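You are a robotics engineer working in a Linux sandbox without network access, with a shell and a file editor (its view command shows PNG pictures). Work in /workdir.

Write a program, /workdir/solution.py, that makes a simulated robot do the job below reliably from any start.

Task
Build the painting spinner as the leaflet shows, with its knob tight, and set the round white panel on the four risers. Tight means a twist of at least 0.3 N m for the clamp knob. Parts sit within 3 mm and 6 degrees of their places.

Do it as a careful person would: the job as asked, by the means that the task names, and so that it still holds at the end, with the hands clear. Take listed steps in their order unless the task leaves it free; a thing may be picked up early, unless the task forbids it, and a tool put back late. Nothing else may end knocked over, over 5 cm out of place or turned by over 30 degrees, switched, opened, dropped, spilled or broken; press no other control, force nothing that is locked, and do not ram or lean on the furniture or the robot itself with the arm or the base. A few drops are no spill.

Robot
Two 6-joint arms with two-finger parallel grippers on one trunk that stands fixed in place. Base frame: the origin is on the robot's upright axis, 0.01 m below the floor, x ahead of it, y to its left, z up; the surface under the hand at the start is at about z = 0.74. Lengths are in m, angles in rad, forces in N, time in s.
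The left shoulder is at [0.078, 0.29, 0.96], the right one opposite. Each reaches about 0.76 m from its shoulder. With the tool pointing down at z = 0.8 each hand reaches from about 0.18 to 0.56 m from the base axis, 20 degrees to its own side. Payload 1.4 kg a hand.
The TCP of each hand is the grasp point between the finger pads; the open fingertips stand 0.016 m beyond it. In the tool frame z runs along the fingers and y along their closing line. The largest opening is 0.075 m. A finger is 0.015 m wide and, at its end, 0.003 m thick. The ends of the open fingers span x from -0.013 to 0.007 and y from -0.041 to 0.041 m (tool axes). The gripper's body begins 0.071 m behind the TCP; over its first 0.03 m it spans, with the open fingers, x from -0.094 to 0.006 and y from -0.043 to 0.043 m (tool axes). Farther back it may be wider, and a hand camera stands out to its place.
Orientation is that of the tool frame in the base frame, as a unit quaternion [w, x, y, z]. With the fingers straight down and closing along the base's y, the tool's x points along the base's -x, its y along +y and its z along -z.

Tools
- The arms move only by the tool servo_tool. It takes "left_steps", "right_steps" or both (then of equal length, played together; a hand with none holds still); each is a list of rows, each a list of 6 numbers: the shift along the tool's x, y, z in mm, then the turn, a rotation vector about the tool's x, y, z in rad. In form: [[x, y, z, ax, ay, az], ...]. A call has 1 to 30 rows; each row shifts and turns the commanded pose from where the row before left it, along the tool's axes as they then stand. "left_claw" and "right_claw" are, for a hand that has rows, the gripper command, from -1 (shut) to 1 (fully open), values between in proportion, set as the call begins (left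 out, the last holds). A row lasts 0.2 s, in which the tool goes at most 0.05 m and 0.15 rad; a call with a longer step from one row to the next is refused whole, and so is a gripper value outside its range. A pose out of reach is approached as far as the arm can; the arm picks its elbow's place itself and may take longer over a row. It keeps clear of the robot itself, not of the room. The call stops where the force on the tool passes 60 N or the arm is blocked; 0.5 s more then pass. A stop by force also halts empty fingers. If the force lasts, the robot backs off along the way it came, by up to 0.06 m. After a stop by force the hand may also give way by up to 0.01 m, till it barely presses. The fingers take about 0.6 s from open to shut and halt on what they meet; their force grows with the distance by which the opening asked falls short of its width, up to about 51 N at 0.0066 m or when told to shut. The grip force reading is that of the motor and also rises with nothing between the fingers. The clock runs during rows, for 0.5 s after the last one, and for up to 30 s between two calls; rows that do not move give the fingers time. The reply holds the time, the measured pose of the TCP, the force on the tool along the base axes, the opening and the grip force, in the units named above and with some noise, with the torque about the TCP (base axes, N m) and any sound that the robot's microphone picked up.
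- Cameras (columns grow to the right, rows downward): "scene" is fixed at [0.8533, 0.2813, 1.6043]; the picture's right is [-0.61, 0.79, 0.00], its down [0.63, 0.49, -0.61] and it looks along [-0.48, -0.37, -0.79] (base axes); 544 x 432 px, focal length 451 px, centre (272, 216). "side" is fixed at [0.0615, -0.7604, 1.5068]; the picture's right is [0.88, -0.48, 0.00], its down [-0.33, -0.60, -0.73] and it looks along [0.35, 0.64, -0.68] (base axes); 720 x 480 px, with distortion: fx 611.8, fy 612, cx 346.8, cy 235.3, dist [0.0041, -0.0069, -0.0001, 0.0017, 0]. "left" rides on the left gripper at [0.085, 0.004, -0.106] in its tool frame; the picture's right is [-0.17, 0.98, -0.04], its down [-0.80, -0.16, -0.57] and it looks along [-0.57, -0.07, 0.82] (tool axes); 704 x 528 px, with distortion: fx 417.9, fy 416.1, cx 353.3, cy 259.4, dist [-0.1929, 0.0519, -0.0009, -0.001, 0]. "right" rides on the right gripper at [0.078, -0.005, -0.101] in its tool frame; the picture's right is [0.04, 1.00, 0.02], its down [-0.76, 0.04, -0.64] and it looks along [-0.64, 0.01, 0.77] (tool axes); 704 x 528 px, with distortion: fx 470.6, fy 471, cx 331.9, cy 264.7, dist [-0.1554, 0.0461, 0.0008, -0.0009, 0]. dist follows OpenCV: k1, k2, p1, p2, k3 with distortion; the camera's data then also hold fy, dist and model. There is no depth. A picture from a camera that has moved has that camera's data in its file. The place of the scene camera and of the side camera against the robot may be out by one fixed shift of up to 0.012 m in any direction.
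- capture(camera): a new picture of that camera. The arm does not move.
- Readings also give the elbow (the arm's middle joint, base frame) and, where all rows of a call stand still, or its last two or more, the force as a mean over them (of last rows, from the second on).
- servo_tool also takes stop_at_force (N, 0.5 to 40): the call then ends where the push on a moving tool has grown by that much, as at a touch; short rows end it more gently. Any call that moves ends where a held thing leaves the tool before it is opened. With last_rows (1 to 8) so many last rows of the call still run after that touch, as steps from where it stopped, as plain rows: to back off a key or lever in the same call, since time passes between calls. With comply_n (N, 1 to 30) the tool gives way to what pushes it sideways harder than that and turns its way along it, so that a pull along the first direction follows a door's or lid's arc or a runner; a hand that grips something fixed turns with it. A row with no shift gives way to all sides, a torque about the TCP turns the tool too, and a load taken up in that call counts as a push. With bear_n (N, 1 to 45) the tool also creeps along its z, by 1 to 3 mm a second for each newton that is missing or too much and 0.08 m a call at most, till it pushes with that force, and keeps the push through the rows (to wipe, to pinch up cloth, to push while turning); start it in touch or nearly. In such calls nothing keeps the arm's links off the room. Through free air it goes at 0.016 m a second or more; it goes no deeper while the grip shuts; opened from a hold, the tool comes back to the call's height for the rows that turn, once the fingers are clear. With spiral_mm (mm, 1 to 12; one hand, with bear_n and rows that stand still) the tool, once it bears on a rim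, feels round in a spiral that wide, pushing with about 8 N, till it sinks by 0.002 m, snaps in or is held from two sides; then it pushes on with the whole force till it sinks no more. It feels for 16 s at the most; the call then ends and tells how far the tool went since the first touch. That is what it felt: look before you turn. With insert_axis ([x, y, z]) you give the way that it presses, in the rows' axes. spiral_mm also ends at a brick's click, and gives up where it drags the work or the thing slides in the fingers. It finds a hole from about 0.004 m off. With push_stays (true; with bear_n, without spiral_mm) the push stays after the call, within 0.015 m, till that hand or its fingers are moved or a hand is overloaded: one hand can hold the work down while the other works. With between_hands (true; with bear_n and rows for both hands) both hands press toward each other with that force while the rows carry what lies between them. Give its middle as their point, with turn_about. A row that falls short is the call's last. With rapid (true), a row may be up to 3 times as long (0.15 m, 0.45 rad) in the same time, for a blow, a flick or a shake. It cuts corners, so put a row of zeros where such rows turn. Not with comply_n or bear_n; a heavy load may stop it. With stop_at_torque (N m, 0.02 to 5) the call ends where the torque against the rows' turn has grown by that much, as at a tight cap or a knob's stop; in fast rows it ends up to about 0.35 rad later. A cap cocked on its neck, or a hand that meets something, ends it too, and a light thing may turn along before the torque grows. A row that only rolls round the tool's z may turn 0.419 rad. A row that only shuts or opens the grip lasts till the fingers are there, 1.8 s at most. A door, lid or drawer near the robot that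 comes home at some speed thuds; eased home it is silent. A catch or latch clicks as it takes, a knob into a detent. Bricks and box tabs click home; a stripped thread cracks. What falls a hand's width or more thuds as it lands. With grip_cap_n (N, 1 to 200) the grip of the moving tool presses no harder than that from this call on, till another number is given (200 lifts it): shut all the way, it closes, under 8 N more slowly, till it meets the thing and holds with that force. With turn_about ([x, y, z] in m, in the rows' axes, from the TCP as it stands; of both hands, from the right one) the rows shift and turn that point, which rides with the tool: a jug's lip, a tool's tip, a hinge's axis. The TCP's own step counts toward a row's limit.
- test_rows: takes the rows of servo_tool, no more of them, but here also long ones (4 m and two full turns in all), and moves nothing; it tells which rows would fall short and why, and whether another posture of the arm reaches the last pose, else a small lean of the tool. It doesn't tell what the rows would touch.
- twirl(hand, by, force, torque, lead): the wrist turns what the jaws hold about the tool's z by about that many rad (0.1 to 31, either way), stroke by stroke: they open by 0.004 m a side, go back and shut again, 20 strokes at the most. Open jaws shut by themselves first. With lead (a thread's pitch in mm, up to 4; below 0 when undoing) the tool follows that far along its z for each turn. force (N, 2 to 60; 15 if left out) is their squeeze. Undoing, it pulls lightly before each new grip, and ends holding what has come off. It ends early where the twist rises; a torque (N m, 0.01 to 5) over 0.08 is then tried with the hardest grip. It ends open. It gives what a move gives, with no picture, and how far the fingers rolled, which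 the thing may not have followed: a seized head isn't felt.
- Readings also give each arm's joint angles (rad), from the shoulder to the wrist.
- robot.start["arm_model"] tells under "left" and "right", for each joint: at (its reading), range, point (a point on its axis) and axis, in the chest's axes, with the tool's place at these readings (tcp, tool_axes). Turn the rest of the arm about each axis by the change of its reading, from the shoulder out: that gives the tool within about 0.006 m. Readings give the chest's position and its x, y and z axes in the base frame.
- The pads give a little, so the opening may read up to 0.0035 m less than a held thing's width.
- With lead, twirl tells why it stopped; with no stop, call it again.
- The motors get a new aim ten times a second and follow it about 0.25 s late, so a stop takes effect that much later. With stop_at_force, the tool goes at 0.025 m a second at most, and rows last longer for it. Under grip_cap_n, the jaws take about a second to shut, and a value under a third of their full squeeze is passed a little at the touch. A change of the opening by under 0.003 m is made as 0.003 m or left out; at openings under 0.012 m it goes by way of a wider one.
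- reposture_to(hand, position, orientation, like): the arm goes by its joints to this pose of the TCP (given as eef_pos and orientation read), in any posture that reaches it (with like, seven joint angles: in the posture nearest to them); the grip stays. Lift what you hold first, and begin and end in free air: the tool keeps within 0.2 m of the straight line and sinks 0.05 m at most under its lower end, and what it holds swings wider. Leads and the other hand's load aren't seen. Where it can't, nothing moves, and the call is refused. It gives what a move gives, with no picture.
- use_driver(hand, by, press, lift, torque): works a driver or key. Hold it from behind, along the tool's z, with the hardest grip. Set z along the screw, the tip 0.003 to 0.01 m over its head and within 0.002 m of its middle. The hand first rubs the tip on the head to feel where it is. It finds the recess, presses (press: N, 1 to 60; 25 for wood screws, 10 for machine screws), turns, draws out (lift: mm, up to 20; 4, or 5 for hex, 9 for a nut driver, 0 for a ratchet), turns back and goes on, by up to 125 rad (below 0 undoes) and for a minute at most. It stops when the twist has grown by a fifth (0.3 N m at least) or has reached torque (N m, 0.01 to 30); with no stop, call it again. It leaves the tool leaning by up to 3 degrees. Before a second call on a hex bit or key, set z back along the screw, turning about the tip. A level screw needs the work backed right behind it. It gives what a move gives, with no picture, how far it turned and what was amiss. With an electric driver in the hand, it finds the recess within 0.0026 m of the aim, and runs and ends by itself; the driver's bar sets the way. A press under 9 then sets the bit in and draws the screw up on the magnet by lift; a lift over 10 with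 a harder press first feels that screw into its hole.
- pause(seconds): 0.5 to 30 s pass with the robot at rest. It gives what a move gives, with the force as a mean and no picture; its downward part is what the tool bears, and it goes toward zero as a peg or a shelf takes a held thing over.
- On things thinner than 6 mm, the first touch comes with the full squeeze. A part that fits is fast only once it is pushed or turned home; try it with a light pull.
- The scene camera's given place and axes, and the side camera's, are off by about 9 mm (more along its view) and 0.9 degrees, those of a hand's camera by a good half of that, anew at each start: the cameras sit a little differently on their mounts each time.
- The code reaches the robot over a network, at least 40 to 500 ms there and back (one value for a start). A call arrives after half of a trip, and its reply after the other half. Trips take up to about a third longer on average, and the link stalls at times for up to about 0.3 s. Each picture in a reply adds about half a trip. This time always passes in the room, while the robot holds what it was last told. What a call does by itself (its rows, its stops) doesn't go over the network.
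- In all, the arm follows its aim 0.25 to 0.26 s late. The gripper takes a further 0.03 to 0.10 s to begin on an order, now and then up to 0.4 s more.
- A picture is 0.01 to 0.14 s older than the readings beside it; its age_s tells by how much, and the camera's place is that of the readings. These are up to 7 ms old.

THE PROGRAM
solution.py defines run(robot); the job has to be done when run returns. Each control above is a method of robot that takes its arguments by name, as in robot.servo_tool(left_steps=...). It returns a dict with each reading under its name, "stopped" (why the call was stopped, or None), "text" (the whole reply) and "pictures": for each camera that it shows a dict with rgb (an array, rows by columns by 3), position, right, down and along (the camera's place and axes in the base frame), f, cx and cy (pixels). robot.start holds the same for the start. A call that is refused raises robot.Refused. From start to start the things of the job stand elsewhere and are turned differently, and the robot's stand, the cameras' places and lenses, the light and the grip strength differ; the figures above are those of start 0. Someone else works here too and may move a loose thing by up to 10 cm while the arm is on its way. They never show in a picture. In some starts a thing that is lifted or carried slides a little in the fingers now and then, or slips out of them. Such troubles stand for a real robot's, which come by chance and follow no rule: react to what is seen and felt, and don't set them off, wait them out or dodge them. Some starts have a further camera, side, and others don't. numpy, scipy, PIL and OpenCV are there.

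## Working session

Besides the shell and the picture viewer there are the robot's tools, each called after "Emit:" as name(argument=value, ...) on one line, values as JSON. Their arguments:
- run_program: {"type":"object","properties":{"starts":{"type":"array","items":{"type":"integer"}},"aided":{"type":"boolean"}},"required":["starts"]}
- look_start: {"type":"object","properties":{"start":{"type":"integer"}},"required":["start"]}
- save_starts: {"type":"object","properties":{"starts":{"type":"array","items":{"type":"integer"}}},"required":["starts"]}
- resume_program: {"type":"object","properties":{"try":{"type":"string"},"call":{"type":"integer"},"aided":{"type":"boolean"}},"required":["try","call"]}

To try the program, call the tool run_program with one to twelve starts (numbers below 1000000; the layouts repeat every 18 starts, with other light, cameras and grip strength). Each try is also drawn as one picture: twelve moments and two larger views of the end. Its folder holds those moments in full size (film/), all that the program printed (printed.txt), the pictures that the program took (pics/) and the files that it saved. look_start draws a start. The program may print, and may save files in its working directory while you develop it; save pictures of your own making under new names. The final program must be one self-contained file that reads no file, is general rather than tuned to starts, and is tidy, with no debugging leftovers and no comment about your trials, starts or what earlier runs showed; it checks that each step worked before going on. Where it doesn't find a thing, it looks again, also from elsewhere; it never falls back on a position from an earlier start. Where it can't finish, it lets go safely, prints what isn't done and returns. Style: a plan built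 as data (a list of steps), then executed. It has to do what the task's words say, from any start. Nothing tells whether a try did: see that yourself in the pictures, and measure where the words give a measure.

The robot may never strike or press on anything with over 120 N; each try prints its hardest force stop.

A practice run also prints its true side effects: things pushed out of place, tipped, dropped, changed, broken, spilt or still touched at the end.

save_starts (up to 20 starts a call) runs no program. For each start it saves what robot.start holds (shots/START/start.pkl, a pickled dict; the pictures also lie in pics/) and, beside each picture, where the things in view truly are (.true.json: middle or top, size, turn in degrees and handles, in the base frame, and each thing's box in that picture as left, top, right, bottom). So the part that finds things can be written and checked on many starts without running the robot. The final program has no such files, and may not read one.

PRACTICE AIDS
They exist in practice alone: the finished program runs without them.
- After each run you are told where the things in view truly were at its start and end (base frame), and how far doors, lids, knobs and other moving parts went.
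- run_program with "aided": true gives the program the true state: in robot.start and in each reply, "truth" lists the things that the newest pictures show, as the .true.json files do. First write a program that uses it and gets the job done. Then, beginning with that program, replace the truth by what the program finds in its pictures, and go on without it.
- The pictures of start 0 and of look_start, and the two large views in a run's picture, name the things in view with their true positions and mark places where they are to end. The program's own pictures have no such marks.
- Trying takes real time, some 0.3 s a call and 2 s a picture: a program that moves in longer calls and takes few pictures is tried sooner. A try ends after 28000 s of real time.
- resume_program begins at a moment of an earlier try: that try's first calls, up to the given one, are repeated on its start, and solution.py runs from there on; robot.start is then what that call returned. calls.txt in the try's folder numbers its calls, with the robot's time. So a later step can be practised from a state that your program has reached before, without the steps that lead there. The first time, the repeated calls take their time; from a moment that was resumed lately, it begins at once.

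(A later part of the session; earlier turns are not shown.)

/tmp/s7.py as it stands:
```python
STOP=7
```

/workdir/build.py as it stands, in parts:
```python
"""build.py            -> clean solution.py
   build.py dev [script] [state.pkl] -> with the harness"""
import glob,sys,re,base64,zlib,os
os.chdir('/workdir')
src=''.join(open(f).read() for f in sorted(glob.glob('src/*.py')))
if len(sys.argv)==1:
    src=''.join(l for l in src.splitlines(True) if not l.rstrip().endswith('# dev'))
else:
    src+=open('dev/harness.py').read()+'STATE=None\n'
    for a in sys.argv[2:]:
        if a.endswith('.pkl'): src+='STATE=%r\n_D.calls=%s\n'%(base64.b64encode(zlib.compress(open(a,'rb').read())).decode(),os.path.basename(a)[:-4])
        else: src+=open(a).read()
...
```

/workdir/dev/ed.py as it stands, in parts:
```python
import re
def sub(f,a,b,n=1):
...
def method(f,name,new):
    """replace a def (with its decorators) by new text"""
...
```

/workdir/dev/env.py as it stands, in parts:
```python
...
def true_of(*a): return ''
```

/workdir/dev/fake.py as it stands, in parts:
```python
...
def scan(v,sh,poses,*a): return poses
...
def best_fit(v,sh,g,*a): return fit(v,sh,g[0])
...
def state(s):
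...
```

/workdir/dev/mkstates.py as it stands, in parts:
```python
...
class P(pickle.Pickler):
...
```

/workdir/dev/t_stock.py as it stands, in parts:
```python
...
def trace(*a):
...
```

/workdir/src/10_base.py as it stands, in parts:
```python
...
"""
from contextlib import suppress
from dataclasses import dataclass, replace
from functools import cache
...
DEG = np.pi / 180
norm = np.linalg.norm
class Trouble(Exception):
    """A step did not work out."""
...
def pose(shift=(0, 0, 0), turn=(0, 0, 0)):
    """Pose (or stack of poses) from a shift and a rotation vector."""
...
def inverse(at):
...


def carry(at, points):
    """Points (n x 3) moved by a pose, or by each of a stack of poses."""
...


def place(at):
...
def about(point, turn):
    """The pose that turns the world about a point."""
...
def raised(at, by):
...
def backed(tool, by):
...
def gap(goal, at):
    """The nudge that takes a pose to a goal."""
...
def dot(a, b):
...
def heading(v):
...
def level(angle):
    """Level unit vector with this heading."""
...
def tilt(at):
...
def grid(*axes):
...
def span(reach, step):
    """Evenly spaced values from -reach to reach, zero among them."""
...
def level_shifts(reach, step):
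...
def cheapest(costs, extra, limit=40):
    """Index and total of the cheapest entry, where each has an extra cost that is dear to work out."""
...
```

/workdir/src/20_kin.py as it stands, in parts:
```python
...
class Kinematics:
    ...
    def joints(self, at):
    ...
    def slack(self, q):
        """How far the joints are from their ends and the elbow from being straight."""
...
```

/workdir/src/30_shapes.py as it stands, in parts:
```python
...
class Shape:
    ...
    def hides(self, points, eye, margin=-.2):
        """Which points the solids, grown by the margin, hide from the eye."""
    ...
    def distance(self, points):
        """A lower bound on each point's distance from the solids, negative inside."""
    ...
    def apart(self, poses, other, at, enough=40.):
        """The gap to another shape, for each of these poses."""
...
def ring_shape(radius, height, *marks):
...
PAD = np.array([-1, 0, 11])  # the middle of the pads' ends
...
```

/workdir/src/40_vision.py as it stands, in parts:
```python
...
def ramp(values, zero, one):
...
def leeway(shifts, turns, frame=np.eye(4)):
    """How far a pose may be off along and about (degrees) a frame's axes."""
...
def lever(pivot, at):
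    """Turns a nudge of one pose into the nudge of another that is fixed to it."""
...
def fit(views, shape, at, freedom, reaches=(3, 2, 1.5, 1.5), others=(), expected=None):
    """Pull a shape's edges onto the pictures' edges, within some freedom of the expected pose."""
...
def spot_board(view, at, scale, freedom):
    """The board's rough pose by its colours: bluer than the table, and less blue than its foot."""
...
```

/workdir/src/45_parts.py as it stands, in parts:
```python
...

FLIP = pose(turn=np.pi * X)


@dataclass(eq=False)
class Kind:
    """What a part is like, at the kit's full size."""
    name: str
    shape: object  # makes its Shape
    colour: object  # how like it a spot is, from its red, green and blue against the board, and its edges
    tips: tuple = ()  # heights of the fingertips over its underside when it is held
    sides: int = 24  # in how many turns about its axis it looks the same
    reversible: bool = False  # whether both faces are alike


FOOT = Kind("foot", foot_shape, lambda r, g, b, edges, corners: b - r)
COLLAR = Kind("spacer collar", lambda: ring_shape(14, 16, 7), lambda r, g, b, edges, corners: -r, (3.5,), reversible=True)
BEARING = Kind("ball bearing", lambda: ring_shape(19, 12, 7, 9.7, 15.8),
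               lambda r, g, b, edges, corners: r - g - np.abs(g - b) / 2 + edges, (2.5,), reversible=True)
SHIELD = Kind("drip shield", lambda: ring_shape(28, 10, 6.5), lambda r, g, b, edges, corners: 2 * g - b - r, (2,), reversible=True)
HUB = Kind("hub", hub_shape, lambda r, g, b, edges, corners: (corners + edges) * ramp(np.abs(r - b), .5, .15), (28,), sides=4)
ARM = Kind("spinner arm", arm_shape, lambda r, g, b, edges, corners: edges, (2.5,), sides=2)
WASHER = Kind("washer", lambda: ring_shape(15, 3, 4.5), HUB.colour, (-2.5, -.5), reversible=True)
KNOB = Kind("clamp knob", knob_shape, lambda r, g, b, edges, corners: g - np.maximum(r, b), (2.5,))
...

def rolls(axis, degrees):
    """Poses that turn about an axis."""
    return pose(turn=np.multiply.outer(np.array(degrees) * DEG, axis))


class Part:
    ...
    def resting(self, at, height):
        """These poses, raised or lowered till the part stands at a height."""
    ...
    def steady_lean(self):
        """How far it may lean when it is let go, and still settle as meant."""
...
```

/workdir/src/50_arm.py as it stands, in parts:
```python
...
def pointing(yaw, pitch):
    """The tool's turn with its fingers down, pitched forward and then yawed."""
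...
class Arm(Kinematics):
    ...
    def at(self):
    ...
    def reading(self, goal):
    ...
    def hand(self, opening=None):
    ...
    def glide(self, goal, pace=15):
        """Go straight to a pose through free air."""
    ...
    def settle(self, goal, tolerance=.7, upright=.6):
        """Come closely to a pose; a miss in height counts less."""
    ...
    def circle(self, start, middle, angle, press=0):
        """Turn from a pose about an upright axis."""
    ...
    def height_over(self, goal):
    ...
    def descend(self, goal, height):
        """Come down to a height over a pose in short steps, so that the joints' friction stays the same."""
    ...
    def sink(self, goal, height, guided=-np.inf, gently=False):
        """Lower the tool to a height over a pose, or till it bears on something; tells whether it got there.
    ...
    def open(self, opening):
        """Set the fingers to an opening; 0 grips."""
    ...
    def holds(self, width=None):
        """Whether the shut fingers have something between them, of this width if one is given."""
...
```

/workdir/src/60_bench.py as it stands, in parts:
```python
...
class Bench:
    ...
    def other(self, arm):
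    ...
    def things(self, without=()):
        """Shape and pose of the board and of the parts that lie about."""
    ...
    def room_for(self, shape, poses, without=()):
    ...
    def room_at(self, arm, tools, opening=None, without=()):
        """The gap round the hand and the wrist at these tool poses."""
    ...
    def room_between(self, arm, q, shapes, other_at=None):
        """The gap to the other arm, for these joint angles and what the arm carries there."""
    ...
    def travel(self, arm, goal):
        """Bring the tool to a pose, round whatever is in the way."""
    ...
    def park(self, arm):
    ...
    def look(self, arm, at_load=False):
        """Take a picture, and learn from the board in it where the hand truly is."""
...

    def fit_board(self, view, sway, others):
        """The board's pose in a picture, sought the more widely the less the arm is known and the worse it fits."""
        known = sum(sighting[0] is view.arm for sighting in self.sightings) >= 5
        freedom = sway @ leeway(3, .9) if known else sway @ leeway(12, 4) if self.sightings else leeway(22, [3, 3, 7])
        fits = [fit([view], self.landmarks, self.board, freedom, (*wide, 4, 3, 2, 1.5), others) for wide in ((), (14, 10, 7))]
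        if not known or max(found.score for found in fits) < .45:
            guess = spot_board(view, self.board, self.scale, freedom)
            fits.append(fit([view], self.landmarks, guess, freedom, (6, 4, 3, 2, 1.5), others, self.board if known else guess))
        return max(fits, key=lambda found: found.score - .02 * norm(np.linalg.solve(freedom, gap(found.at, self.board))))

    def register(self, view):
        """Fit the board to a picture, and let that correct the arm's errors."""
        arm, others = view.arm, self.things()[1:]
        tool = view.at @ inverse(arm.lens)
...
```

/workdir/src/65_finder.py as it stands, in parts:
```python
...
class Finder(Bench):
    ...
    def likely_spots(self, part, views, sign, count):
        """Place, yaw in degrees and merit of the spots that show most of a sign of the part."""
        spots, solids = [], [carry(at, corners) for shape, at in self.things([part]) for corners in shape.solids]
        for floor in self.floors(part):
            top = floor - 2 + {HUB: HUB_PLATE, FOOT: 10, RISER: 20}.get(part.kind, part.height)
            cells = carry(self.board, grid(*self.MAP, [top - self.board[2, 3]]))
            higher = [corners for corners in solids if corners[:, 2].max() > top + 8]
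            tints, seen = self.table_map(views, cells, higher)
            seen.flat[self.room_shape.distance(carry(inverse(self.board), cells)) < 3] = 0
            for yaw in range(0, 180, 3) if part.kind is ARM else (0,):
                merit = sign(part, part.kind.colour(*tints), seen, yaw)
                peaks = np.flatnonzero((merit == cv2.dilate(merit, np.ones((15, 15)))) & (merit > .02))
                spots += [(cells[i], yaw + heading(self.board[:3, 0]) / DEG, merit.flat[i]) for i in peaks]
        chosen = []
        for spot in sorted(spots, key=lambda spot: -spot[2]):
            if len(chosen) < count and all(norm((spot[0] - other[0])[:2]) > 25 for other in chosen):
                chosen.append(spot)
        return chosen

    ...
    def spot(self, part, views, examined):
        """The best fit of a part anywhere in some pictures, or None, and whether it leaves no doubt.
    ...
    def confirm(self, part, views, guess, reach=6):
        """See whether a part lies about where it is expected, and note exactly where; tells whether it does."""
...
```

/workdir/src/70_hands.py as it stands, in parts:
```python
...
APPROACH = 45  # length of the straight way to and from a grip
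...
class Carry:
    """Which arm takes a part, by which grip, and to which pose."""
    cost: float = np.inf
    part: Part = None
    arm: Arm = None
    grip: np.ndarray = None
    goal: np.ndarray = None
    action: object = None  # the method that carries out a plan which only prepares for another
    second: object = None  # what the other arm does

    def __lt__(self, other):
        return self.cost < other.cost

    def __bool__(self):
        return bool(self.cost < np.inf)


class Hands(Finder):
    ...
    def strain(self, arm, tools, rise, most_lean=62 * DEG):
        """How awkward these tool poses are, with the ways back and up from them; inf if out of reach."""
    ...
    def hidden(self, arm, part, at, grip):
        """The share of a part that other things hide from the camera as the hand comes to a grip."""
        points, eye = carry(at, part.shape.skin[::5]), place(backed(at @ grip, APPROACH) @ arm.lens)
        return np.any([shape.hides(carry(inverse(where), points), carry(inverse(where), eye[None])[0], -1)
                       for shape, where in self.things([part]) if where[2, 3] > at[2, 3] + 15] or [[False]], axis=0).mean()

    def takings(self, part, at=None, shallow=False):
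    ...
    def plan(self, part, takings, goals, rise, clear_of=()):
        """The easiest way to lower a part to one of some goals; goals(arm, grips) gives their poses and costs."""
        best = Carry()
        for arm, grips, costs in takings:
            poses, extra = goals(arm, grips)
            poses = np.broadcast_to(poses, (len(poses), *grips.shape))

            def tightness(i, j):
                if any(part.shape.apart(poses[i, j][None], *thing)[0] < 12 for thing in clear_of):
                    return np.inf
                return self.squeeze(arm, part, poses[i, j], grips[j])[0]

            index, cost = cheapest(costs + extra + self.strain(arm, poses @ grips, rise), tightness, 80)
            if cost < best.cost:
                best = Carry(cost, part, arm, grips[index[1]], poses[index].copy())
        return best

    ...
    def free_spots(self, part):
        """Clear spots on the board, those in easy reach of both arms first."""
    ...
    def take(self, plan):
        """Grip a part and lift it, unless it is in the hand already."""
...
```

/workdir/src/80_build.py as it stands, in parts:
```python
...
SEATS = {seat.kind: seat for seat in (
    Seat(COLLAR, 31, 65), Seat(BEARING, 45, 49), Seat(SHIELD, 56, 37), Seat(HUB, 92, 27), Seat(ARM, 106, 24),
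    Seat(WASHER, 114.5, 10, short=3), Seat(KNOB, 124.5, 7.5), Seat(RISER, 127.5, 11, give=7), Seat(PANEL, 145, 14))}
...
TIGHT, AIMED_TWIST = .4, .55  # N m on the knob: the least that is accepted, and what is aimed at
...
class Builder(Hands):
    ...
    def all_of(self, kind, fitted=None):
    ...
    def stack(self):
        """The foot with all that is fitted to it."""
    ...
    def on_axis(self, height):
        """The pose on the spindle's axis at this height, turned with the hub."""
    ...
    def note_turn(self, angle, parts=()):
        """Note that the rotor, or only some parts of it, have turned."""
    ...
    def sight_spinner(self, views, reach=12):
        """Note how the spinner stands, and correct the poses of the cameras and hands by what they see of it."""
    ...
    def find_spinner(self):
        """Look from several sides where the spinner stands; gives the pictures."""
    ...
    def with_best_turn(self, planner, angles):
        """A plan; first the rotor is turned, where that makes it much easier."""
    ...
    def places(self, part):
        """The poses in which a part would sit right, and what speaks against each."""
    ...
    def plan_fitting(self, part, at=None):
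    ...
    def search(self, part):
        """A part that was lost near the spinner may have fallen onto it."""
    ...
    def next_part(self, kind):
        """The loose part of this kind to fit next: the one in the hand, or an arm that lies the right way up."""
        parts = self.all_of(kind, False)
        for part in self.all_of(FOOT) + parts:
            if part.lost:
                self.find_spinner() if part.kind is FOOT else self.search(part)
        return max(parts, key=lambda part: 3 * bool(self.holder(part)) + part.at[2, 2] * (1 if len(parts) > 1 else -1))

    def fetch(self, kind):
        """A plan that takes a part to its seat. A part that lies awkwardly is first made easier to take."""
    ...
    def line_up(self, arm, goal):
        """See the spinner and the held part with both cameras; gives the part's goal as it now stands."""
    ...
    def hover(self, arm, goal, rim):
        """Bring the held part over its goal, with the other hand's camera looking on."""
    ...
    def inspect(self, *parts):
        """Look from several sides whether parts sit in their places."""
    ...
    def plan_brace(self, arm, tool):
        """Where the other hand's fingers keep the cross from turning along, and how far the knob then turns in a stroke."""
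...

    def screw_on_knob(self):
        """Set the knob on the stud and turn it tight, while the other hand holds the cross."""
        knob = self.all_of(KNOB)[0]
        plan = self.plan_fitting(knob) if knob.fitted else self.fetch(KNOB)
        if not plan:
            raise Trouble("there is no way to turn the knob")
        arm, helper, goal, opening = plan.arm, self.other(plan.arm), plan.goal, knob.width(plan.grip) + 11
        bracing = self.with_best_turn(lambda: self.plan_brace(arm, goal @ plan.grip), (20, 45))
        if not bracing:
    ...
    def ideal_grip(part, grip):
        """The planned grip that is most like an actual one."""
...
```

Emit:
resume_program(try="033_start161", call=214, aided=true)

```text
start 161: the program ran to its end; ended at 499 s after 54 calls; force stops 0; side effects: none; picture: runs/034_start161/film.png
truly, at the start (base frame, m): spacer collar middle [0.576, 0.122, 0.756], turned 119.0 degrees; ball bearing middle [0.36, 0.182, 0.754], turned 142.0 degrees; drip shield middle [0.461, 0.226, 0.753], turned -146.0 degrees; spinner hub middle [0.573, 0.047, 0.779], turned -93.0 degrees; wide washer middle [0.418, 0.082, 0.763], turned -90.0 degrees; spinner arm middle [0.441, -0.075, 0.755], turned 162.0 degrees; spinner arm middle [0.44, 0.004, 0.755], turned 174.0 degrees; panel riser middle [0.292, -0.331, 0.777], turned -30.0 degrees; panel riser middle [0.347, -0.337, 0.777], turned 80.0 degrees; panel riser middle [0.401, -0.343, 0.777], turned 46.0 degrees; panel riser middle [0.456, -0.349, 0.777], turned -156.0 degrees; round painting panel middle [0.39, -0.501, 0.809], turned 152.0 degrees; clamp knob middle [0.486, 0.088, 0.756], turned -176.0 degrees; spinner foot middle [0.427, -0.2, 0.792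], turned -96.0 degrees; spinner work board middle [0.417, -0.199, 0.767], turned -96.0 degrees; spinner leaflet middle [0.718, -0.232, 0.867], turned -91.0 degrees
truly, at the end (base frame, m): spacer collar middle [0.427, -0.2, 0.78], turned 120.0 degrees; ball bearing middle [0.427, -0.2, 0.794], turned 63.0 degrees; drip shield middle [0.428, -0.2, 0.805], turned -117.0 degrees; spinner hub middle [0.428, -0.2, 0.841], turned -29.0 degrees; wide washer middle [0.418, 0.082, 0.763], turned -90.0 degrees; spinner arm middle [0.428, -0.2, 0.855], turned 151.0 degrees; spinner arm middle [0.427, -0.2, 0.855], turned -119.0 degrees; panel riser middle [0.292, -0.331, 0.777], turned -30.0 degrees; panel riser middle [0.347, -0.337, 0.777], turned 80.0 degrees; panel riser middle [0.401, -0.343, 0.777], turned 46.0 degrees; panel riser middle [0.456, -0.349, 0.777], turned -156.0 degrees; round painting panel middle [0.39, -0.501, 0.809], turned 152.0 degrees; clamp knob middle [0.486, 0.088, 0.756], turned -176.0 degrees; spinner work board middle [0.417, -0.199, 0.767], turned -96.0 degrees; spinner foot middle [0.427, -0.2, 0.792], turned -96.0 degrees
```

```bash
cd /workdir; W=150 dev/tr 034_start161 236 300 "tie\|CHECKP\| foot \|rotor"; python build.py dev runs/033_start172/states/222.pkl /tmp/s7.py
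```

```text
237 hover [-.12 -.03 20.42] 16.99 ar(427 -201 875 y-119 t180) fo(427 -200 792 y-96 t0)
238 sink 18.60 0 [.16 -.22 18.89] [-.2 -.3 .4]
239 sink 16.60 0 [-.13 .25 17.86] [.9 0. -.4]
240 sink 14.60 0 [.07 -.24 15.64] [.7 1.2 .5]
241 sink 12.60 0 [-.09 .52 13.73] [.3 -.4 -.3]
242 sink 10.60 0 [-.25 .11 10.55] [-.3 -.6 -.4]
243 sink 8.60 0 [-.03 .01 9.25] [-1.1 -.3 -.2]
244 sink 6.60 0 [.1 .77 7.44] [-.3 -.4 -.3]
245 sink 4.56 0 [-.48 .76 6.24] [0. .6 2.6]
246 sink 2.56 .72 [-.66 .77 5.56] [-.9 -.8 7.3]
251 hopped (0, 4) [-.39 .36 5.94] [-1.7 -.2 4.2] ar(427 -199 861 y-119 t179) fo(427 -200 792 y-96 t0)
256 hopped (0, -4) [-.04 .76 3.29] [2.8 .7 -1.] ar(427 -201 858 y-119 t180) fo(427 -200 792 y-96 t0)
257 sink 2.62 0 [.07 .66 2.49] [-.3 .1 -.3]
258 sink .62 0 [.1 1.31 .66] [0. .1 -.4]
259 sink -1.38 0 [-.69 1.21 -.85] [1. .6 5.9]
261 fit#4 held spinner arm sc .55 n418 [423.5 -203.6 858.3] tilt 179.9 [-.11 .03 -.23 .25 .18 -.11]
261 lined [-.37 .07 -.39] ar(427 -200 854 y-119 t180) fo(427 -200 792 y-96 t0) hu(427 -200 841 y-29 t0)
261 meshed? [-.37 .07 -.39 -.05 .1 -.13] ar(427 -200 854 y-119 t180)
265 fit#5 seated spinner arm sc .62 n555 [423.7 -203.3 858.5] tilt 179.6 [-.01 .1 -.14 .19 .31 -.01] ['ar(427 -200 855 y-119 t180)']
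2645 lines 266365 chars
```

Emit:
resume_program(try="033_start172", call=222, aided=true)

```text
start 172: the program ran to its end; ended at 538 s after 68 calls; force stops 0; side effects: none; picture: runs/035_start172/film.png
truly, at the start (base frame, m): spacer collar middle [0.511, 0.194, 0.755], turned -106.0 degrees; ball bearing middle [0.29, 0.184, 0.753], turned 63.0 degrees; drip shield middle [0.377, 0.372, 0.747], turned -144.0 degrees; spinner hub middle [0.348, 0.256, 0.777], turned 48.0 degrees; wide washer middle [0.424, 0.217, 0.762], turned -110.0 degrees; spinner arm middle [0.445, 0.088, 0.754], turned 178.0 degrees; spinner arm middle [0.464, 0.149, 0.754], turned 174.0 degrees; panel riser middle [0.356, -0.2, 0.776], turned -140.0 degrees; panel riser middle [0.409, -0.199, 0.776], turned 90.0 degrees; panel riser middle [0.463, -0.198, 0.776], turned -153.0 degrees; panel riser middle [0.517, -0.196, 0.776], turned -92.0 degrees; round painting panel middle [0.494, -0.345, 0.806], turned 31.0 degrees; clamp knob middle [0.584, 0.33, 0.755], turned -176.0 degrees; spinner foot middle [0.469, -0.056, 0.79], turned -89.0 degrees; spinner work board middle [0.46, -0.056, 0.766], turned -89.0 degrees
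truly, at the end (base frame, m): spacer collar middle [0.469, -0.056, 0.778], turned -71.0 degrees; ball bearing middle [0.47, -0.056, 0.792], turned -14.0 degrees; drip shield middle [0.469, -0.057, 0.802], turned 67.0 degrees; spinner hub middle [0.469, -0.056, 0.837], turned 4.0 degrees; wide washer middle [0.424, 0.217, 0.762], turned -110.0 degrees; spinner arm middle [0.469, -0.057, 0.851], turned -176.0 degrees; spinner arm middle [0.469, -0.056, 0.851], turned 94.0 degrees; panel riser middle [0.356, -0.2, 0.776], turned -140.0 degrees; panel riser middle [0.409, -0.199, 0.776], turned 90.0 degrees; panel riser middle [0.463, -0.198, 0.776], turned -153.0 degrees; panel riser middle [0.517, -0.196, 0.776], turned -92.0 degrees; round painting panel middle [0.494, -0.345, 0.806], turned 31.0 degrees; clamp knob middle [0.584, 0.33, 0.755], turned -176.0 degrees; spinner work board middle [0.46, -0.056, 0.766], turned -89.0 degrees; spinner foot middle [0.469, -0.056, 0.79], turned -89.0 degrees
```

```bash
cd /workdir; W=150 dev/tr 035_start172 236 300 "tie\|CHECKP\| foot \|rotor\|sink\|fit#"; (cd dev; python -c "
exec(open('ed.py').read()); sub('80_build','low = 8.5 if notched else','low = 10 if notched else')"); python build.py dev runs/033_start166/states/314.pkl /tmp/s7.py
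```

```text
236 take spinner arm left 1.93 lean 24.05 24.00
245 gripped 22.60 23.42 [-1.2 -.48 .08 0 0. -0.]
254 lined [-.37 1.49 39.25] ar(469 -55 891 y95 t179) fo(469 -56 790 y-89 t0) hu(470 -56 837 y3 t0)
259 hover [-.42 .48 19.03] 16.59 ar(468 -56 870 y94 t180) fo(469 -56 790 y-89 t0)
264 blocked [.03 -1.33 12.21] ar(469 -57 865 y94 t180) fo(469 -56 790 y-89 t0)
265 wiggled [-.39 -.54 8.32] [3.2 -1.8 -.2] ar(468 -56 859 y94 t179) fo(469 -56 790 y-89 t0)
273 hopped (0, 4) [.72 .15 6.34] [-2.8 .8 -1.2] ar(469 -57 858 y94 t180) fo(469 -56 790 y-89 t0)
280 hopped (0, -4) [.08 -.71 1.32] [2.9 -1.5 -.9] ar(469 -56 852 y94 t180) fo(469 -56 790 y-89 t0)
283 lined [-.34 -.03 -.04] ar(469 -56 851 y94 t180) fo(469 -56 790 y-89 t0) hu(469 -56 837 y4 t0)
283 meshed? [-.34 -.03 -.04 -.19 .5 .17] ar(469 -56 851 y94 t180)
2645 lines 284476 chars
```

Emit:
resume_program(try="033_start166", call=314, aided=true)

```text
start 166: the program ran to its end; ended at 713 s after 79 calls; force stops 0; side effects: none; picture: runs/036_start166/film.png
truly, at the start (base frame, m): spacer collar middle [0.616, 0.225, 0.744], turned -126.0 degrees; ball bearing middle [0.546, 0.163, 0.742], turned 19.0 degrees; drip shield middle [0.508, 0.282, 0.741], turned 157.0 degrees; spinner hub middle [0.584, 0.303, 0.766], turned 95.0 degrees; wide washer middle [0.49, 0.188, 0.751], turned 93.0 degrees; spinner arm middle [0.524, 0.045, 0.743], turned 175.0 degrees; spinner arm middle [0.507, 0.112, 0.743], turned -172.0 degrees; panel riser middle [0.406, -0.224, 0.765], turned 45.0 degrees; panel riser middle [0.46, -0.224, 0.765], turned 54.0 degrees; panel riser middle [0.513, -0.225, 0.765], turned -102.0 degrees; panel riser middle [0.567, -0.226, 0.765], turned 2.0 degrees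; round painting panel middle [0.543, -0.363, 0.795], turned -65.0 degrees; clamp knob middle [0.705, 0.191, 0.728], turned -146.0 degrees
truly, at the end (base frame, m): spacer collar middle [0.525, -0.083, 0.767], turned 147.0 degrees; ball bearing middle [0.525, -0.084, 0.781], turned 51.0 degrees; drip shield middle [0.525, -0.083, 0.791], turned 109.0 degrees; spinner hub middle [0.525, -0.083, 0.826], turned 159.0 degrees; wide washer middle [0.49, 0.188, 0.751], turned 93.0 degrees; spinner arm middle [0.525, -0.083, 0.84], turned 159.0 degrees; spinner arm middle [0.525, -0.083, 0.84], turned -111.0 degrees; panel riser middle [0.406, -0.224, 0.765], turned 45.0 degrees; panel riser middle [0.46, -0.224, 0.765], turned 54.0 degrees; panel riser middle [0.513, -0.225, 0.765], turned -102.0 degrees; panel riser middle [0.567, -0.226, 0.765], turned 2.0 degrees; round painting panel middle [0.543, -0.363, 0.795], turned -65.0 degrees; clamp knob middle [0.705, 0.191, 0.728], turned -146.0 degrees; spinner work board middle [0.515, -0.084, 0.755], turned -91.0 degrees; spinner foot middle [0.525, -0.084, 0.779], turned -91.0 degrees
```

```bash
cd /workdir; W=130 dev/tr 036_start166 336 400 "tie\|CHECKP\| foot \|rotor\|fit#" | tail -36
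```

```text
336 lined [-.02 1.64 34.67] ar(525 -82 875 y-111 t179) fo(525 -84 779 y-91 t0) hu(525 -84 826 y159 t0)
342 hover [1.29 .85 20.86] 16.69 ar(527 -84 862 y-111 t179) fo(525 -84 779 y-91 t0)
343 sink 18.81 0 [.02 .04 18.86] [.8 .9 -.4]
344 sink 16.81 0 [-.87 .11 16.16] [-2.1 0. -1.4]
345 sink 14.81 0 [-1.07 -.2 14.56] [1.1 .4 -.2]
346 sink 12.81 0 [-1.39 .59 13.17] [2.9 -.5 -1.1]
347 sink 10.81 0 [-.3 .59 12.87] [-.5 -.4 .1]
348 sink 8.81 .00 [-.28 .48 10.86] [-1.8 .4 .1]
349 sink 6.81 .00 [.02 1.18 9.36] [-.3 -.5 .6]
350 sink 4.81 .00 [-.58 .96 7.56] [.7 -1. -1.5]
351 sink 2.81 .00 [-.28 .94 5.18] [.1 -.3 .8]
352 sink .81 .00 [.11 1.43 4.18] [-.4 -.8 2.8]
353 sink -1.19 .16 [-.21 2.12 3.88] [-1.5 -.4 4.8]
355 lined [.3 .02 6.58] ar(526 -83 847 y-110 t179) fo(525 -84 779 y-91 t0) hu(526 -84 826 y159 t0)
355 meshed? [.3 .02 6.58 1.19 -1.01 .69] ar(526 -83 847 y-110 t179)
360 hopped (0, 4) [-.3 1.04 5.6] [-3. -2.5 .8] ar(525 -82 847 y-111 t179) fo(525 -84 779 y-91 t0)
361 sink -.33 .00 [-.28 1.22 5.09] [-2.2 -1.3 4.4]
366 hopped (0, -4) [1.15 .44 5.1] [.9 -1.5 3.6] ar(526 -83 847 y-111 t178) fo(525 -84 779 y-91 t0)
371 hopped (3, 5) [.33 .34 5.21] [-1.9 -.5 -1.3] ar(525 -83 847 y-111 t179) fo(525 -84 779 y-91 t0)
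372 sink 1.20 .00 [-.18 .92 4.61] [1.1 -.3 4.5]
377 hopped (-3, -5) [1.12 .73 5.11] [1.5 -.8 3.7] ar(526 -83 847 y-111 t178) fo(525 -84 779 y-91 t0)
382 hopped (3, -5) [.06 1.02 3.29] [1.3 -.2 -.3] ar(525 -82 845 y-111 t178) fo(525 -84 779 y-91 t0)
383 sink 1.64 0 [.26 1.23 2.59] [1.4 -.3 -.7]
384 sink -.36 0 [.06 .91 .3] [1.9 -.5 -.2]
386 lined [-.44 -.12 1.73] ar(525 -82 842 y-111 t178) fo(525 -84 779 y-91 t0) hu(525 -83 826 y159 t0)
386 meshed? [-.44 -.12 1.73 1.71 -.86 -.07] ar(525 -82 842 y-111 t178)
```

```bash
cd /workdir/dev; (OMP_NUM_THREADS=1 python fake.py 0 1 2 3 4 5 6 25 8 > /tmp/f1.txt 2>&1 &); (OMP_NUM_THREADS=1 python fake.py 9 10 11 12 13 14 15 16 17 > /tmp/f2.txt 2>&1 &); sleep 3; cd ..; awk 'length>120 && !/# dev$/ {print FILENAME":"FNR": "$0}' src/*.py | sed 's/src\///'
```

```text
45_parts.py:20: COLLAR = Kind("spacer collar", lambda: ring_shape(14, 16, 7), lambda r, g, b, edges, corners: -r, (3.5,), reversible=True)
45_parts.py:23: SHIELD = Kind("drip shield", lambda: ring_shape(28, 10, 6.5), lambda r, g, b, edges, corners: 2 * g - b - r, (2,), reversible=True)
45_parts.py:24: HUB = Kind("hub", hub_shape, lambda r, g, b, edges, corners: (corners + edges) * ramp(np.abs(r - b), .5, .15), (28,), sides=4)
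60_bench.py:189:         fits = [fit([view], self.landmarks, self.board, freedom, (*wide, 4, 3, 2, 1.5), others) for wide in ((), (14, 10, 7))]
60_bench.py:192:             fits.append(fit([view], self.landmarks, guess, freedom, (6, 4, 3, 2, 1.5), others, self.board if known else guess))
60_bench.py:193:         return max(fits, key=lambda found: found.score - .02 * norm(np.linalg.solve(freedom, gap(found.at, self.board))))
65_finder.py:105:             for guess in scan(views[:3 if odd else 5], part.shape, poses, level_shifts(22, 2), others[:1])[:12 if odd else 3]:
65_finder.py:150:         found, rival = (best_fit(views, part.shape, starts, leeway([3, 3, .1], [slant, slant, 3]), others, (4, 3, 2, 1.5))
70_hands.py:44:             slack = np.min([arm.slack(arm.joints(at)) for at in (read, raised(read, rise), backed(read, APPROACH))], axis=0)
70_hands.py:61:         room = min(self.room_for(arm.body, tools, [part]).min(), arm.body.distance(carry(inverse(grip), part.shape.skin)).min())
70_hands.py:77:                        for shape, where in self.things([part]) if where[2, 3] > at[2, 3] + 15] or [[False]], axis=0).mean()
70_hands.py:139:                     & (carry(poses @ grips, arm.body.corners)[..., 2].min(-1) > spot[2] + 2) & ((lean < part.steady_lean()) | may_topple))
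70_hands.py:178:         poses = poses[(self.room_for(part.shape, poses, [part]) > 30) & (part.shape.apart(poses, self.TRUNK, np.eye(4)) > 20)]
70_hands.py:199:             index, cost = cheapest(giving[rows, :, None] + taking[rows, None] + np.where(side_by_side, 0, np.inf), tightness, 400)
70_hands.py:211:         """Note how the part sits in the fingers, where it may have slid or swung; one picture tells its distance poorly."""
70_hands.py:306:         if not seen or abs(tilt(settled) - tilt(part.at)) > 14 * DEG or not self.confirm(part, [self.look(arm)], settled):
80_build.py:93:             found = max((fit([view], shape, guess, lever(view.at, frame) @ leeway(1.5, .4), (*wide, 4, 3, 2, 1.5), others, frame)
80_build.py:94:                          for guess, wide in ((frame, ()), (frame, (14, 10, 7)), (aside, (7,)))), key=lambda each: each.score)
80_build.py:182:             slots, lower = seat @ rolls(Z, (0, 90, 180, 270)), [each for each in self.all_of(ARM, True) if each is not part]
80_build.py:399:         """Where the other hand's fingers keep the cross from turning along, and how far the knob then turns in a stroke."""
80_build.py:404:         spoke, yaw, pitch = grid(heading(hub[:3, 0]) + np.arange(4) * 90 * DEG, span(90, 15) * DEG, np.arange(30, 75, 10) * DEG).T
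80_build.py:501:         """The easiest way to hold the panel by its rim: cost, its pose turned to suit, and the tilt that the wrist needs."""
80_build.py:512:         index, cost = cheapest(np.where(slack > .06, dip / (5 * DEG) + 2 * ramp(slack, .16, .06), np.inf), tightness, 150)
```

```bash
cd /workdir/dev; sleep 420; cat /tmp/f1.txt /tmp/f2.txt | sed 's/[a-z]*:[rl][0-9.]*\/[0-9]*\/[0-9]* //g'
```

```text
0 ASIDE(8>0) br23 spin20 br23 br23 spin-30 pan0.9 46s
1 ASIDE(0>0) br22 spin-20 br22 br22 pan3.0 57s
2 ASIDE(0>0) ASIDE(0>0) ASIDE(0>0) br12 br12 spin-30 spin-90 pan0.8 50s
3 br16 br16 spin-30 pan3.3 51s
4 ASIDE(0>0) br11 br11 spin-30 spin60 pan0.7 54s
5 ASIDE(0>0) br10 br10 spin-30 spin-90 pan1.0 43s
6 ASIDE(16>0) br23 spin20 br23 br23 spin-30 pan1.7 64s
25 ASIDE(0>0) ASIDE(0>0) br19 br19 spin-30 pan0.7 42s
9 ASIDE(0>0) ASIDE(24>0) ASIDE(0>0) br19 br13 spin-30 pan0.6 69s
10 ASIDE(0>0) br17 br17 spin-30 spin60 pan0.9 49s
11 ASIDE(0>0) br19 br19 spin-30 spin90 pan0.9 46s
12 DRAG[-90.   9.] ASIDE(0>0) ASIDE(0>0) ASIDE(0>0) ASIDE(0>0) br10 br10 spin-30 spin-90 spin-45 pan1.1 152s
13 br10 br11 spin-30 spin60 pan0.9 40s
14 ASIDE(8>0) br12 br12 spin-30 pan1.0 54s
```

```bash
cd /workdir/dev; sleep 100; tail -qn3 /tmp/f1.txt /tmp/f2.txt | sed 's/[a-z]*:[rl][0-9.]*\/[0-9]*\/[0-9]* //g'; tail -12 fake.py; cat > t_brace.py <<'E'
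import sys; A=sys.argv[1:]; sys.argv=sys.argv[:1]
exec(open('/workdir/dev/fake.py').read())
for s in map(int,A):
    b=state(s)
    for k in (COLLAR,BEARING,SHIELD,HUB,ARM,ARM,WASHER):
        p=b.all_of(k,False)[0]; P,c=b.places(p); p.at=P[np.argmin(c)]; p.fitted=True
    kn=b.all_of(KNOB)[0]; kn.at=kn.resting(pose(b.free_spots(kn)[0]),b.board[2,3]); out=[]
    for ang in range(0,90,10):
        pl=b.plan_fitting(kn); br=b.plan_brace(pl.arm,pl.goal@pl.grip); out.append('%s%d'%(pl.arm.side[0],round(br.second/DEG) if br else 0)); b.note_turn(10*DEG)
    print(s,place(b.board)[:2].round(),*out,flush=True)
E
(OMP_NUM_THREADS=1 python t_brace.py 0 1 2 3 4 5 6 25 8 > /tmp/o1 2>&1 &); OMP_NUM_THREADS=1 python t_brace.py 9 10 11 12 13 14 15 16 17; sleep 10; cat /tmp/o1
```

```text
6 ASIDE(16>0) br23 spin20 br23 br23 spin-30 pan1.7 64s
25 ASIDE(0>0) ASIDE(0>0) br19 br19 spin-30 pan0.7 42s
8 ASIDE(80>76) ASIDE(0>0) br17 br16 spin30 pan1.2 42s
15 br13 br13 spin-30 pan0.9 31s
16 ASIDE(0>0) br20 br20 spin-30 pan1.1 34s
17 br14 br14 spin-30 pan1.0 33s
        if n!='trunk': o['wrist',n]=np.minimum(o.get(('wrist',n),99),s.distance(carry(inverse(w),a.bones(q)[:,-3:])).min(1)-42)
    o['other','']=b.room_between(a,q,[x[1:] for x in sh])
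    return {k:v.round().astype(int).tolist() for k,v in o.items() if v.min()<12}
def tr(b,a,goal):
    try: return _tr(b,a,goal)
    except Trouble:
        if os.environ.get('W'): print('from',place(a.at).round(),(a.joints(a.aim)/DEG).round(),'to',place(goal).round(),(a.joints(a.reading(goal))/DEG).round(),[len(b.retreats(a,x)) for x in (a.aim,a.reading(goal))],parts_room(b,a,np.linspace(a.joints(a.aim),a.joints(a.reading(goal)),12)))
        raise
Bench.travel=tr
if __name__=='__main__':
  for s in map(int,sys.argv[1:]):
    t0=time.time(); LOG.clear(); b=state(s); go(b,PLAN[1:]); print(s,' '.join(LOG),'%.0fs'%(time.time()-t0),flush=True)
9 [ 506. -168.] r170 r170 r170 r170 r170 r170 r170 r130 r130
10 [469. -56.] l120 r180 r170 r170 r150 r140 r130 r100 l130
11 [491. -80.] r100 r160 r160 r140 r150 r150 r130 r110 r110
12 [ 574. -100.] r70 r70 r90 r90 r90 r90 r90 r90 r80
13 [513. -69.] l80 r140 r130 r130 r140 r110 r110 r110 r100
14 [481. -58.] r100 l100 r150 r150 r150 r140 r120 r130 r110
15 [473. -81.] r100 r170 r150 r140 r150 r150 r130 r120 r110
16 [ 508. -225.] r190 r190 r190 r190 r190 r190 r190 r190 r190
17 [ 427. -200.] r220 r220 r0 r0 r210 r220 r210 r210 r220
0 [ 464. -158.] r0 r220 r220 r0 r220 r220 r220 r220 r220
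1 [397. -83.] r0 r220 r0 l0 l0 l0 r0 r210 r0
2 [ 525. -138.] r100 r100 r140 r140 r140 r140 r110 r120 r100
3 [392. -39.] r0 r220 r220 l0 l0 l0 l0 r0 r0
4 [525. -84.] r90 r140 r140 r130 r140 r120 r130 r110 r100
5 [544. -47.] r80 l0 r110 r100 r100 r100 r100 r100 r90
6 [ 455. -154.] r210 r220 r0 r210 r210 r0 r0 r0 r0
25 [ 445. -138.] r180 r180 r180 r180 r180 r140 r130 r120 r180
8 [ 511. -131.] r160 r150 r150 r140 r140 r140 r120 r120 r110
```

```bash
cd /workdir/dev; python - <<'E'
exec(open('ed.py').read())
sub('70_hands','''    second: object = None  # what the other arm does
''','''    second: object = None  # what the other arm does
    stroke: float = 0.  # how far the part can be turned at a time
''')
method('80_build','plan_brace','''
    def plan_brace(self, plan, skips=(0, 30, 60, 90)):
        """Add to a plan for the knob where the other hand's fingers keep the cross from turning along.

        The strokes may begin later by some degrees, to leave room for that hand.
        """
        arm, helper, hub = plan.arm, self.other(plan.arm), self.on_axis(104)
        spoke, yaw, pitch = grid(range(0, 360, 90), span(90, 15), range(30, 75, 10)).T * DEG
        outward = level(heading(hub[:3, 0]) + spoke)
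        ahead = np.cross(outward, Z)
        tips = place(hub) + 128 * self.scale * outward + 29 * ahead
        braces = pose(tips) @ pointing(heading(tips - helper.root) + yaw, pitch) @ pose(-PAD)
        costs = self.strain(helper, braces, 40, 80 * DEG) / 3 + 3 * np.abs(dot(braces[:, :3, 2], ahead) + .2)

        def steps(i):
            if (self.room_at(helper, raised(braces[i], [0, 20, 40]), 0).min() < 4
                    or self.room_between(arm, q[:1], [(arm.hand(45), tools[:1])], raised(braces[i], 40))[0] < 18):
                return 0
            return np.cumprod(free & (self.room_between(arm, q, [(arm.hand(45), tools)], braces[i]) > 18)).sum()

        for skip in skips:
            goals = about(place(hub), -np.outer(skip + 10 * np.arange(23), DEG * Z)) @ plan.goal
            tools = goals @ plan.grip
            q = arm.joints(arm.reading(tools))
            free = (arm.slack(arm.joints(arm.reading(raised(tools, 8)))) > .04) & (arm.slack(q) > .04)
            least = 100 / max(free.cumprod().sum(), 1)
            index, _ = cheapest(costs, lambda i: 100 / max(steps(i) - 1, .1) - least, 120)
            if index and steps(*index) >= 7:
                trace("brace", steps(*index), skip, spoke[index] / DEG, yaw[index] / DEG, pitch[index] / DEG)  # dev
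                return replace(plan, cost=0., goal=goals[0], second=Carry(0., arm=helper, goal=braces[index]),
                               stroke=(steps(*index) - 1) * 10 * DEG)
        return Carry()
''')
method('80_build','screw_on_knob','''
    def set_knob_on_stud(self, plan):
        """Take the knob and lower it till it bears on the stud; gives the tool's pose there."""
        arm, self.knob_turned, self.knob_twist = plan.arm, 0., 0.
        self.take(plan)
        self.hover(arm, plan.goal, 10)
        goal = self.line_up(arm, plan.goal)
        tool = about(place(goal), gap(plan.goal, goal)[5] * Z) @ goal @ arm.grip
        arm.descend(tool, 12)
        trace("hover", gap(arm.at, tool)[:3], true_of("knob"), true_of("hub"))  # dev
        arm.sink(tool, 1)
        return raised(tool, arm.height_over(tool))

    def screw_on_knob(self):
        """Set the knob on the stud and turn it tight, while the other hand holds the cross."""
        knob = self.all_of(KNOB)[0]
        unbraced = self.plan_fitting(knob) if knob.fitted else self.fetch(KNOB)
        plan = unbraced and self.with_best_turn(lambda: self.plan_brace(unbraced), (20, 45))
        if not plan:
            raise Trouble("there is no way to turn the knob and hold the cross")
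        arm, helper, width = plan.arm, plan.second.arm, knob.width(plan.grip)
        if knob.fitted:
            arm.open(width + 11)
            self.park(helper)
            self.travel(arm, raised(plan.goal @ plan.grip, 30))
            self.sight_spinner([self.look(arm)])
        else:
            start = self.set_knob_on_stud(plan)
        middle = plan.goal[:3, 3] = place(self.on_axis(SEATS[KNOB].height))
        plan = self.plan_brace(plan, [0]) or plan
        tool, brace = raised(plan.goal @ self.ideal_grip(knob, plan.grip), 2.5), plan.second.goal
        helper.open(0)
        self.travel(helper, raised(brace, 40))
        self.look(helper)
        helper.glide(brace)
        while self.knob_twist < AIMED_TWIST:
            if not arm.load:
                arm.glide(tool)
                arm.settle(tool, 1.5)
                arm.open(0)
                start = tool
            if not arm.holds(width) or self.knob_turned > 14 * 360 * DEG:
                knob.fitted, knob.lost = False, True
                raise Trouble("the knob doesn't take the thread")
            before = self.knob_twist
            turned = self.stroke(arm, start, plan.stroke)
            arm.load, knob.at, knob.fitted = None, plan.goal, True
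            arm.open(width + 11)
            arm.circle(about(middle, -turned * Z) @ raised(tool, 5), middle, turned)
            if min(before, self.knob_twist) > TIGHT:
                break
        arm.glide(raised(tool, 30))
        helper.glide(raised(brace, 40))
        self.note_turn(-5 * DEG)
        self.park(helper)
        self.inspect(knob)
''')
# tidy
sub('10_base','from contextlib import suppress\n','from collections import namedtuple\nfrom contextlib import suppress\n')
s=open('/workdir/src/45_parts.py').read()
a=s.index('FOOT = Kind'); b=s.index('\n\ndef rolls')
s=s[:a]+'''FOOT = Kind("foot", foot_shape, lambda t: t.blue - t.red)
COLLAR = Kind("spacer collar", lambda: ring_shape(14, 16, 7), lambda t: -t.red, (3.5,), reversible=True)
BEARING = Kind("ball bearing", lambda: ring_shape(19, 12, 7, 9.7, 15.8),
               lambda t: t.red - t.green - np.abs(t.green - t.blue) / 2 + t.edges, (2.5,), reversible=True)
SHIELD = Kind("drip shield", lambda: ring_shape(28, 10, 6.5),
              lambda t: 2 * t.green - t.blue - t.red, (2,), reversible=True)
HUB = Kind("hub", hub_shape, lambda t: (t.corners + t.edges) * ramp(np.abs(t.red - t.blue), .5, .15), (28,), sides=4)
ARM = Kind("spinner arm", arm_shape, lambda t: t.edges, (2.5,), sides=2)
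WASHER = Kind("washer", lambda: ring_shape(15, 3, 4.5), HUB.colour, (-2.5, -.5), reversible=True)
KNOB = Kind("clamp knob", knob_shape, lambda t: t.green - np.maximum(t.red, t.blue), (2.5,))
RISER = Kind("riser", riser_shape, lambda t: t.red - t.green, (18,))
PANEL = Kind("panel", lambda: ring_shape(100, 12), lambda t: t.blue, reversible=True)
'''+s[b:]
s=s.replace('''FLIP = pose(turn=np.pi * X)
''','''FLIP = pose(turn=np.pi * X)
Tints = namedtuple("Tints", "red green blue edges corners")  # of a spot; its colours are taken against the board's
''').replace("# how like it a spot is, from its red, green and blue against the board, and its edges","# how like it a spot is, from its Tints")
open('/workdir/src/45_parts.py','w').write(s)
sub('65_finder','part.kind.colour(*tints)','part.kind.colour(Tints(*tints))')
method('60_bench','fit_board','''
    def fit_board(self, view, sway, others):
        """The board's pose in a picture, sought the more widely the less the arm is known and the worse it fits."""
        known = sum(sighting[0] is view.arm for sighting in self.sightings) >= 5
        freedom = sway @ leeway(3, .9) if known else sway @ leeway(12, 4) if self.sightings else leeway(22, [3, 3, 7])
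        fits = [fit([view], self.landmarks, self.board, freedom, (*wide, 4, 3, 2, 1.5), others)
                for wide in ((), (14, 10, 7))]
        if not known or max(found.score for found in fits) < .45:
            guess = spot_board(view, self.board, self.scale, freedom)
            expected = self.board if known else guess
            fits.append(fit([view], self.landmarks, guess, freedom, (6, 4, 3, 2, 1.5), others, expected))
        return max(fits, key=lambda each: each.score - .02 * norm(np.linalg.solve(freedom, gap(each.at, self.board))))
''')
sub('65_finder','''            for guess in scan(views[:3 if odd else 5], part.shape, poses, level_shifts(22, 2), others[:1])[:12 if odd else 3]:
''','''            guesses = scan(views[:3 if odd else 5], part.shape, poses, level_shifts(22, 2), others[:1])
            for guess in guesses[:12 if odd else 3]:
''')
sub('65_finder','''        found, rival = (best_fit(views, part.shape, starts, leeway([3, 3, .1], [slant, slant, 3]), others, (4, 3, 2, 1.5))
''','''        freedom = leeway([3, 3, .1], [slant, slant, 3])
        found, rival = (best_fit(views, part.shape, starts, freedom, others, (4, 3, 2, 1.5))
''')
sub('70_hands','''            slack = np.min([arm.slack(arm.joints(at)) for at in (read, raised(read, rise), backed(read, APPROACH))], axis=0)
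''','''            slack = arm.slack(arm.joints(np.stack([read, raised(read, rise), backed(read, APPROACH)]))).min(0)
''')
sub('70_hands','''        room = min(self.room_for(arm.body, tools, [part]).min(), arm.body.distance(carry(inverse(grip), part.shape.skin)).min())
''','''        room = min(self.room_for(arm.body, tools, [part]).min(),
                   arm.body.distance(carry(inverse(grip), part.shape.skin)).min())
''')
sub('70_hands','''        return np.any([shape.hides(carry(inverse(where), points), carry(inverse(where), eye[None])[0], -1)
                       for shape, where in self.things([part]) if where[2, 3] > at[2, 3] + 15] or [[False]], axis=0).mean()
''','''        hidden = [shape.hides(carry(inverse(where), points), carry(inverse(where), eye[None])[0], -1)
                  for shape, where in self.things([part]) if where[2, 3] > at[2, 3] + 15]
        return np.any(hidden, axis=0).mean()
''')
sub('70_hands','''                    & (carry(poses @ grips, arm.body.corners)[..., 2].min(-1) > spot[2] + 2) & ((lean < part.steady_lean()) | may_topple))
''','''                    & (carry(poses @ grips, arm.body.corners)[..., 2].min(-1) > spot[2] + 2)
                    & ((lean < part.steady_lean()) | may_topple))
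''')
sub('70_hands','''        poses = poses[(self.room_for(part.shape, poses, [part]) > 30) & (part.shape.apart(poses, self.TRUNK, np.eye(4)) > 20)]
''','''        poses = poses[(self.room_for(part.shape, poses, [part]) > 30)
                      & (part.shape.apart(poses, self.TRUNK, np.eye(4)) > 20)]
''')
sub('70_hands','''            index, cost = cheapest(giving[rows, :, None] + taking[rows, None] + np.where(side_by_side, 0, np.inf), tightness, 400)
''','''            both = giving[rows, :, None] + taking[rows, None] + np.where(side_by_side, 0, np.inf)
            index, cost = cheapest(both, tightness, 400)
''')
sub('70_hands','''"""Note how the part sits in the fingers, where it may have slid or swung; one picture tells its distance poorly."""''',
'''"""Note how the part sits in the fingers, where it may have slid or swung; tells whether it was seen.

        One picture tells the part's distance poorly, so it may change that only a little.
        """''')
sub('70_hands','''        if not seen or abs(tilt(settled) - tilt(part.at)) > 14 * DEG or not self.confirm(part, [self.look(arm)], settled):
''','''        steady = seen and abs(tilt(settled) - tilt(part.at)) <= 14 * DEG
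        if not (steady and self.confirm(part, [self.look(arm)], settled)):
''')
sub('80_build','''            found = max((fit([view], shape, guess, lever(view.at, frame) @ leeway(1.5, .4), (*wide, 4, 3, 2, 1.5), others, frame)
                         for guess, wide in ((frame, ()), (frame, (14, 10, 7)), (aside, (7,)))), key=lambda each: each.score)
''','''            freedom = lever(view.at, frame) @ leeway(1.5, .4)
            fits = [fit([view], shape, guess, freedom, (*wide, 4, 3, 2, 1.5), others, frame)
                    for guess, wide in ((frame, ()), (frame, (14, 10, 7)), (aside, (7,)))]
            found = max(fits, key=lambda each: each.score)
''')
sub('80_build','''            slots, lower = seat @ rolls(Z, (0, 90, 180, 270)), [each for each in self.all_of(ARM, True) if each is not part]
''','''            slots = seat @ rolls(Z, (0, 90, 180, 270))
            lower = [each for each in self.all_of(ARM, True) if each is not part]
''')
sub('80_build','''"""The easiest way to hold the panel by its rim: cost, its pose turned to suit, and the tilt that the wrist needs."""''',
'''"""The easiest way to hold the panel by its rim, turned to suit and tilted about a pivot as the wrist needs."""''')
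sub('80_build','''        index, cost = cheapest(np.where(slack > .06, dip / (5 * DEG) + 2 * ramp(slack, .16, .06), np.inf), tightness, 150)
''','''        costs = np.where(slack > .06, dip / (5 * DEG) + 2 * ramp(slack, .16, .06), np.inf)
        index, cost = cheapest(costs, tightness, 150)
''')
sub('80_build','''        for part in self.all_of(FOOT) + parts:
            if part.lost:
                self.find_spinner() if part.kind is FOOT else self.search(part)
''','''        if self.all_of(FOOT)[0].lost:
            self.find_spinner()
        for part in parts:
            if part.lost:
                self.search(part)
''')
sub('dev/t_brace.py',"b.plan_brace(pl.arm,pl.goal@pl.grip)","b.plan_brace(pl)")
sub('dev/t_brace.py',"br.second/DEG","br.stroke/DEG")
E
awk 'length>120 && !/# dev$/ {print FILENAME":"FNR": "$0}' ../src/*.py
(OMP_NUM_THREADS=1 python t_brace.py 0 1 3 > /tmp/o1 2>&1 &); OMP_NUM_THREADS=1 python t_brace.py 5 6 17 12; sleep 30; cat /tmp/o1
```

```text
5 [544. -47.] r80 l100 r110 r100 r100 r100 r100 r100 r100
6 [ 455. -154.] r210 r220 r190 r210 r210 r80 r190 r190 r180
17 [ 427. -200.] r220 r220 r180 r220 r210 r220 r210 r210 r220
12 [ 574. -100.] r70 r70 r90 r90 r90 r90 r90 r90 r90
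0 [ 464. -158.] r220 r220 r220 r190 r220 r220 r220 r220 r220
1 [397. -83.] r60 r220 r120 l110 l120 l100 r210 r210 r120
3 [392. -39.] r130 r220 r220 l120 l120 l120 l120 r160 r130
```

```bash
cd /workdir/dev; (OMP_NUM_THREADS=1 python fake.py 1 > /tmp/f1.txt 2>&1 &); OMP_NUM_THREADS=1 python t_stock.py 033_start17[01]; sleep 15; cat /tmp/f1.txt; cd ..; mkdir -p hist/037; cp src/*.py hist/037; python build.py dev
```

```text
pane 1.00 knob 1.00 shie 1.00 bear 1.00 arm 1.00 arm 1.00 hub 1.00 coll 1.00 033_start170 40s []
pane 1.00 knob 1.00 shie 1.00 bear 1.00 arm 1.00 arm 1.00 hub 1.00 coll 1.00 033_start171 26s []
1 coll:l0.8/16/16 bear:r0.4/16/16 shie:l4.4/22/40 hub:l1.0/24/24 arm:r0.6/0/0 arm:r0.8/8/8 wash:r2.5/24/24 knob:l3.0/32/32 ASIDE(0>0) br7 knob:r0.0/0/0 br7 rise:r0.0/0/0 rise:r0.6/8/8 rise:r1.6/16/16 spin-30 rise:r0.3/8/8 pan3.0 49s
2675 lines 137355 chars
```

```bash
cd /workdir/dev; python - <<'E'
exec(open('ed.py').read())
sub('80_build','''        for skip in skips:
            goals''','''        best = Carry()
        for skip in skips:
            goals''')
sub('80_build','''            if index and steps(*index) >= 7:
''','''            stroke = (steps(*index) - 1) * 10 * DEG if index else 0
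            if stroke > max(best.stroke, 55 * DEG):
''')
sub('80_build','''                return replace(plan, cost=0., goal=goals[0], second=Carry(0., arm=helper, goal=braces[index]),
                               stroke=(steps(*index) - 1) * 10 * DEG)
        return Carry()
''','''                bracing = Carry(0., arm=helper, goal=braces[index])
                best = replace(plan, cost=0., goal=goals[0], second=bracing, stroke=stroke)
            if best.stroke > 95 * DEG:
                break
        return best
''')
E
OMP_NUM_THREADS=1 python fake.py 1; cd ..; cp src/*.py hist/037; python build.py dev
```

```text
1 coll:l0.8/16/16 bear:r0.4/16/16 shie:l4.4/22/40 hub:l1.0/24/24 arm:r0.6/0/0 arm:r0.8/8/8 wash:r2.5/24/24 knob:l3.0/32/32 ASIDE(0>0) br7 knob:r0.0/0/0 br7 rise:r0.0/0/0 rise:r0.6/8/8 rise:r1.6/16/16 spin-30 rise:r0.3/8/8 pan3.0 52s
2679 lines 137490 chars
```

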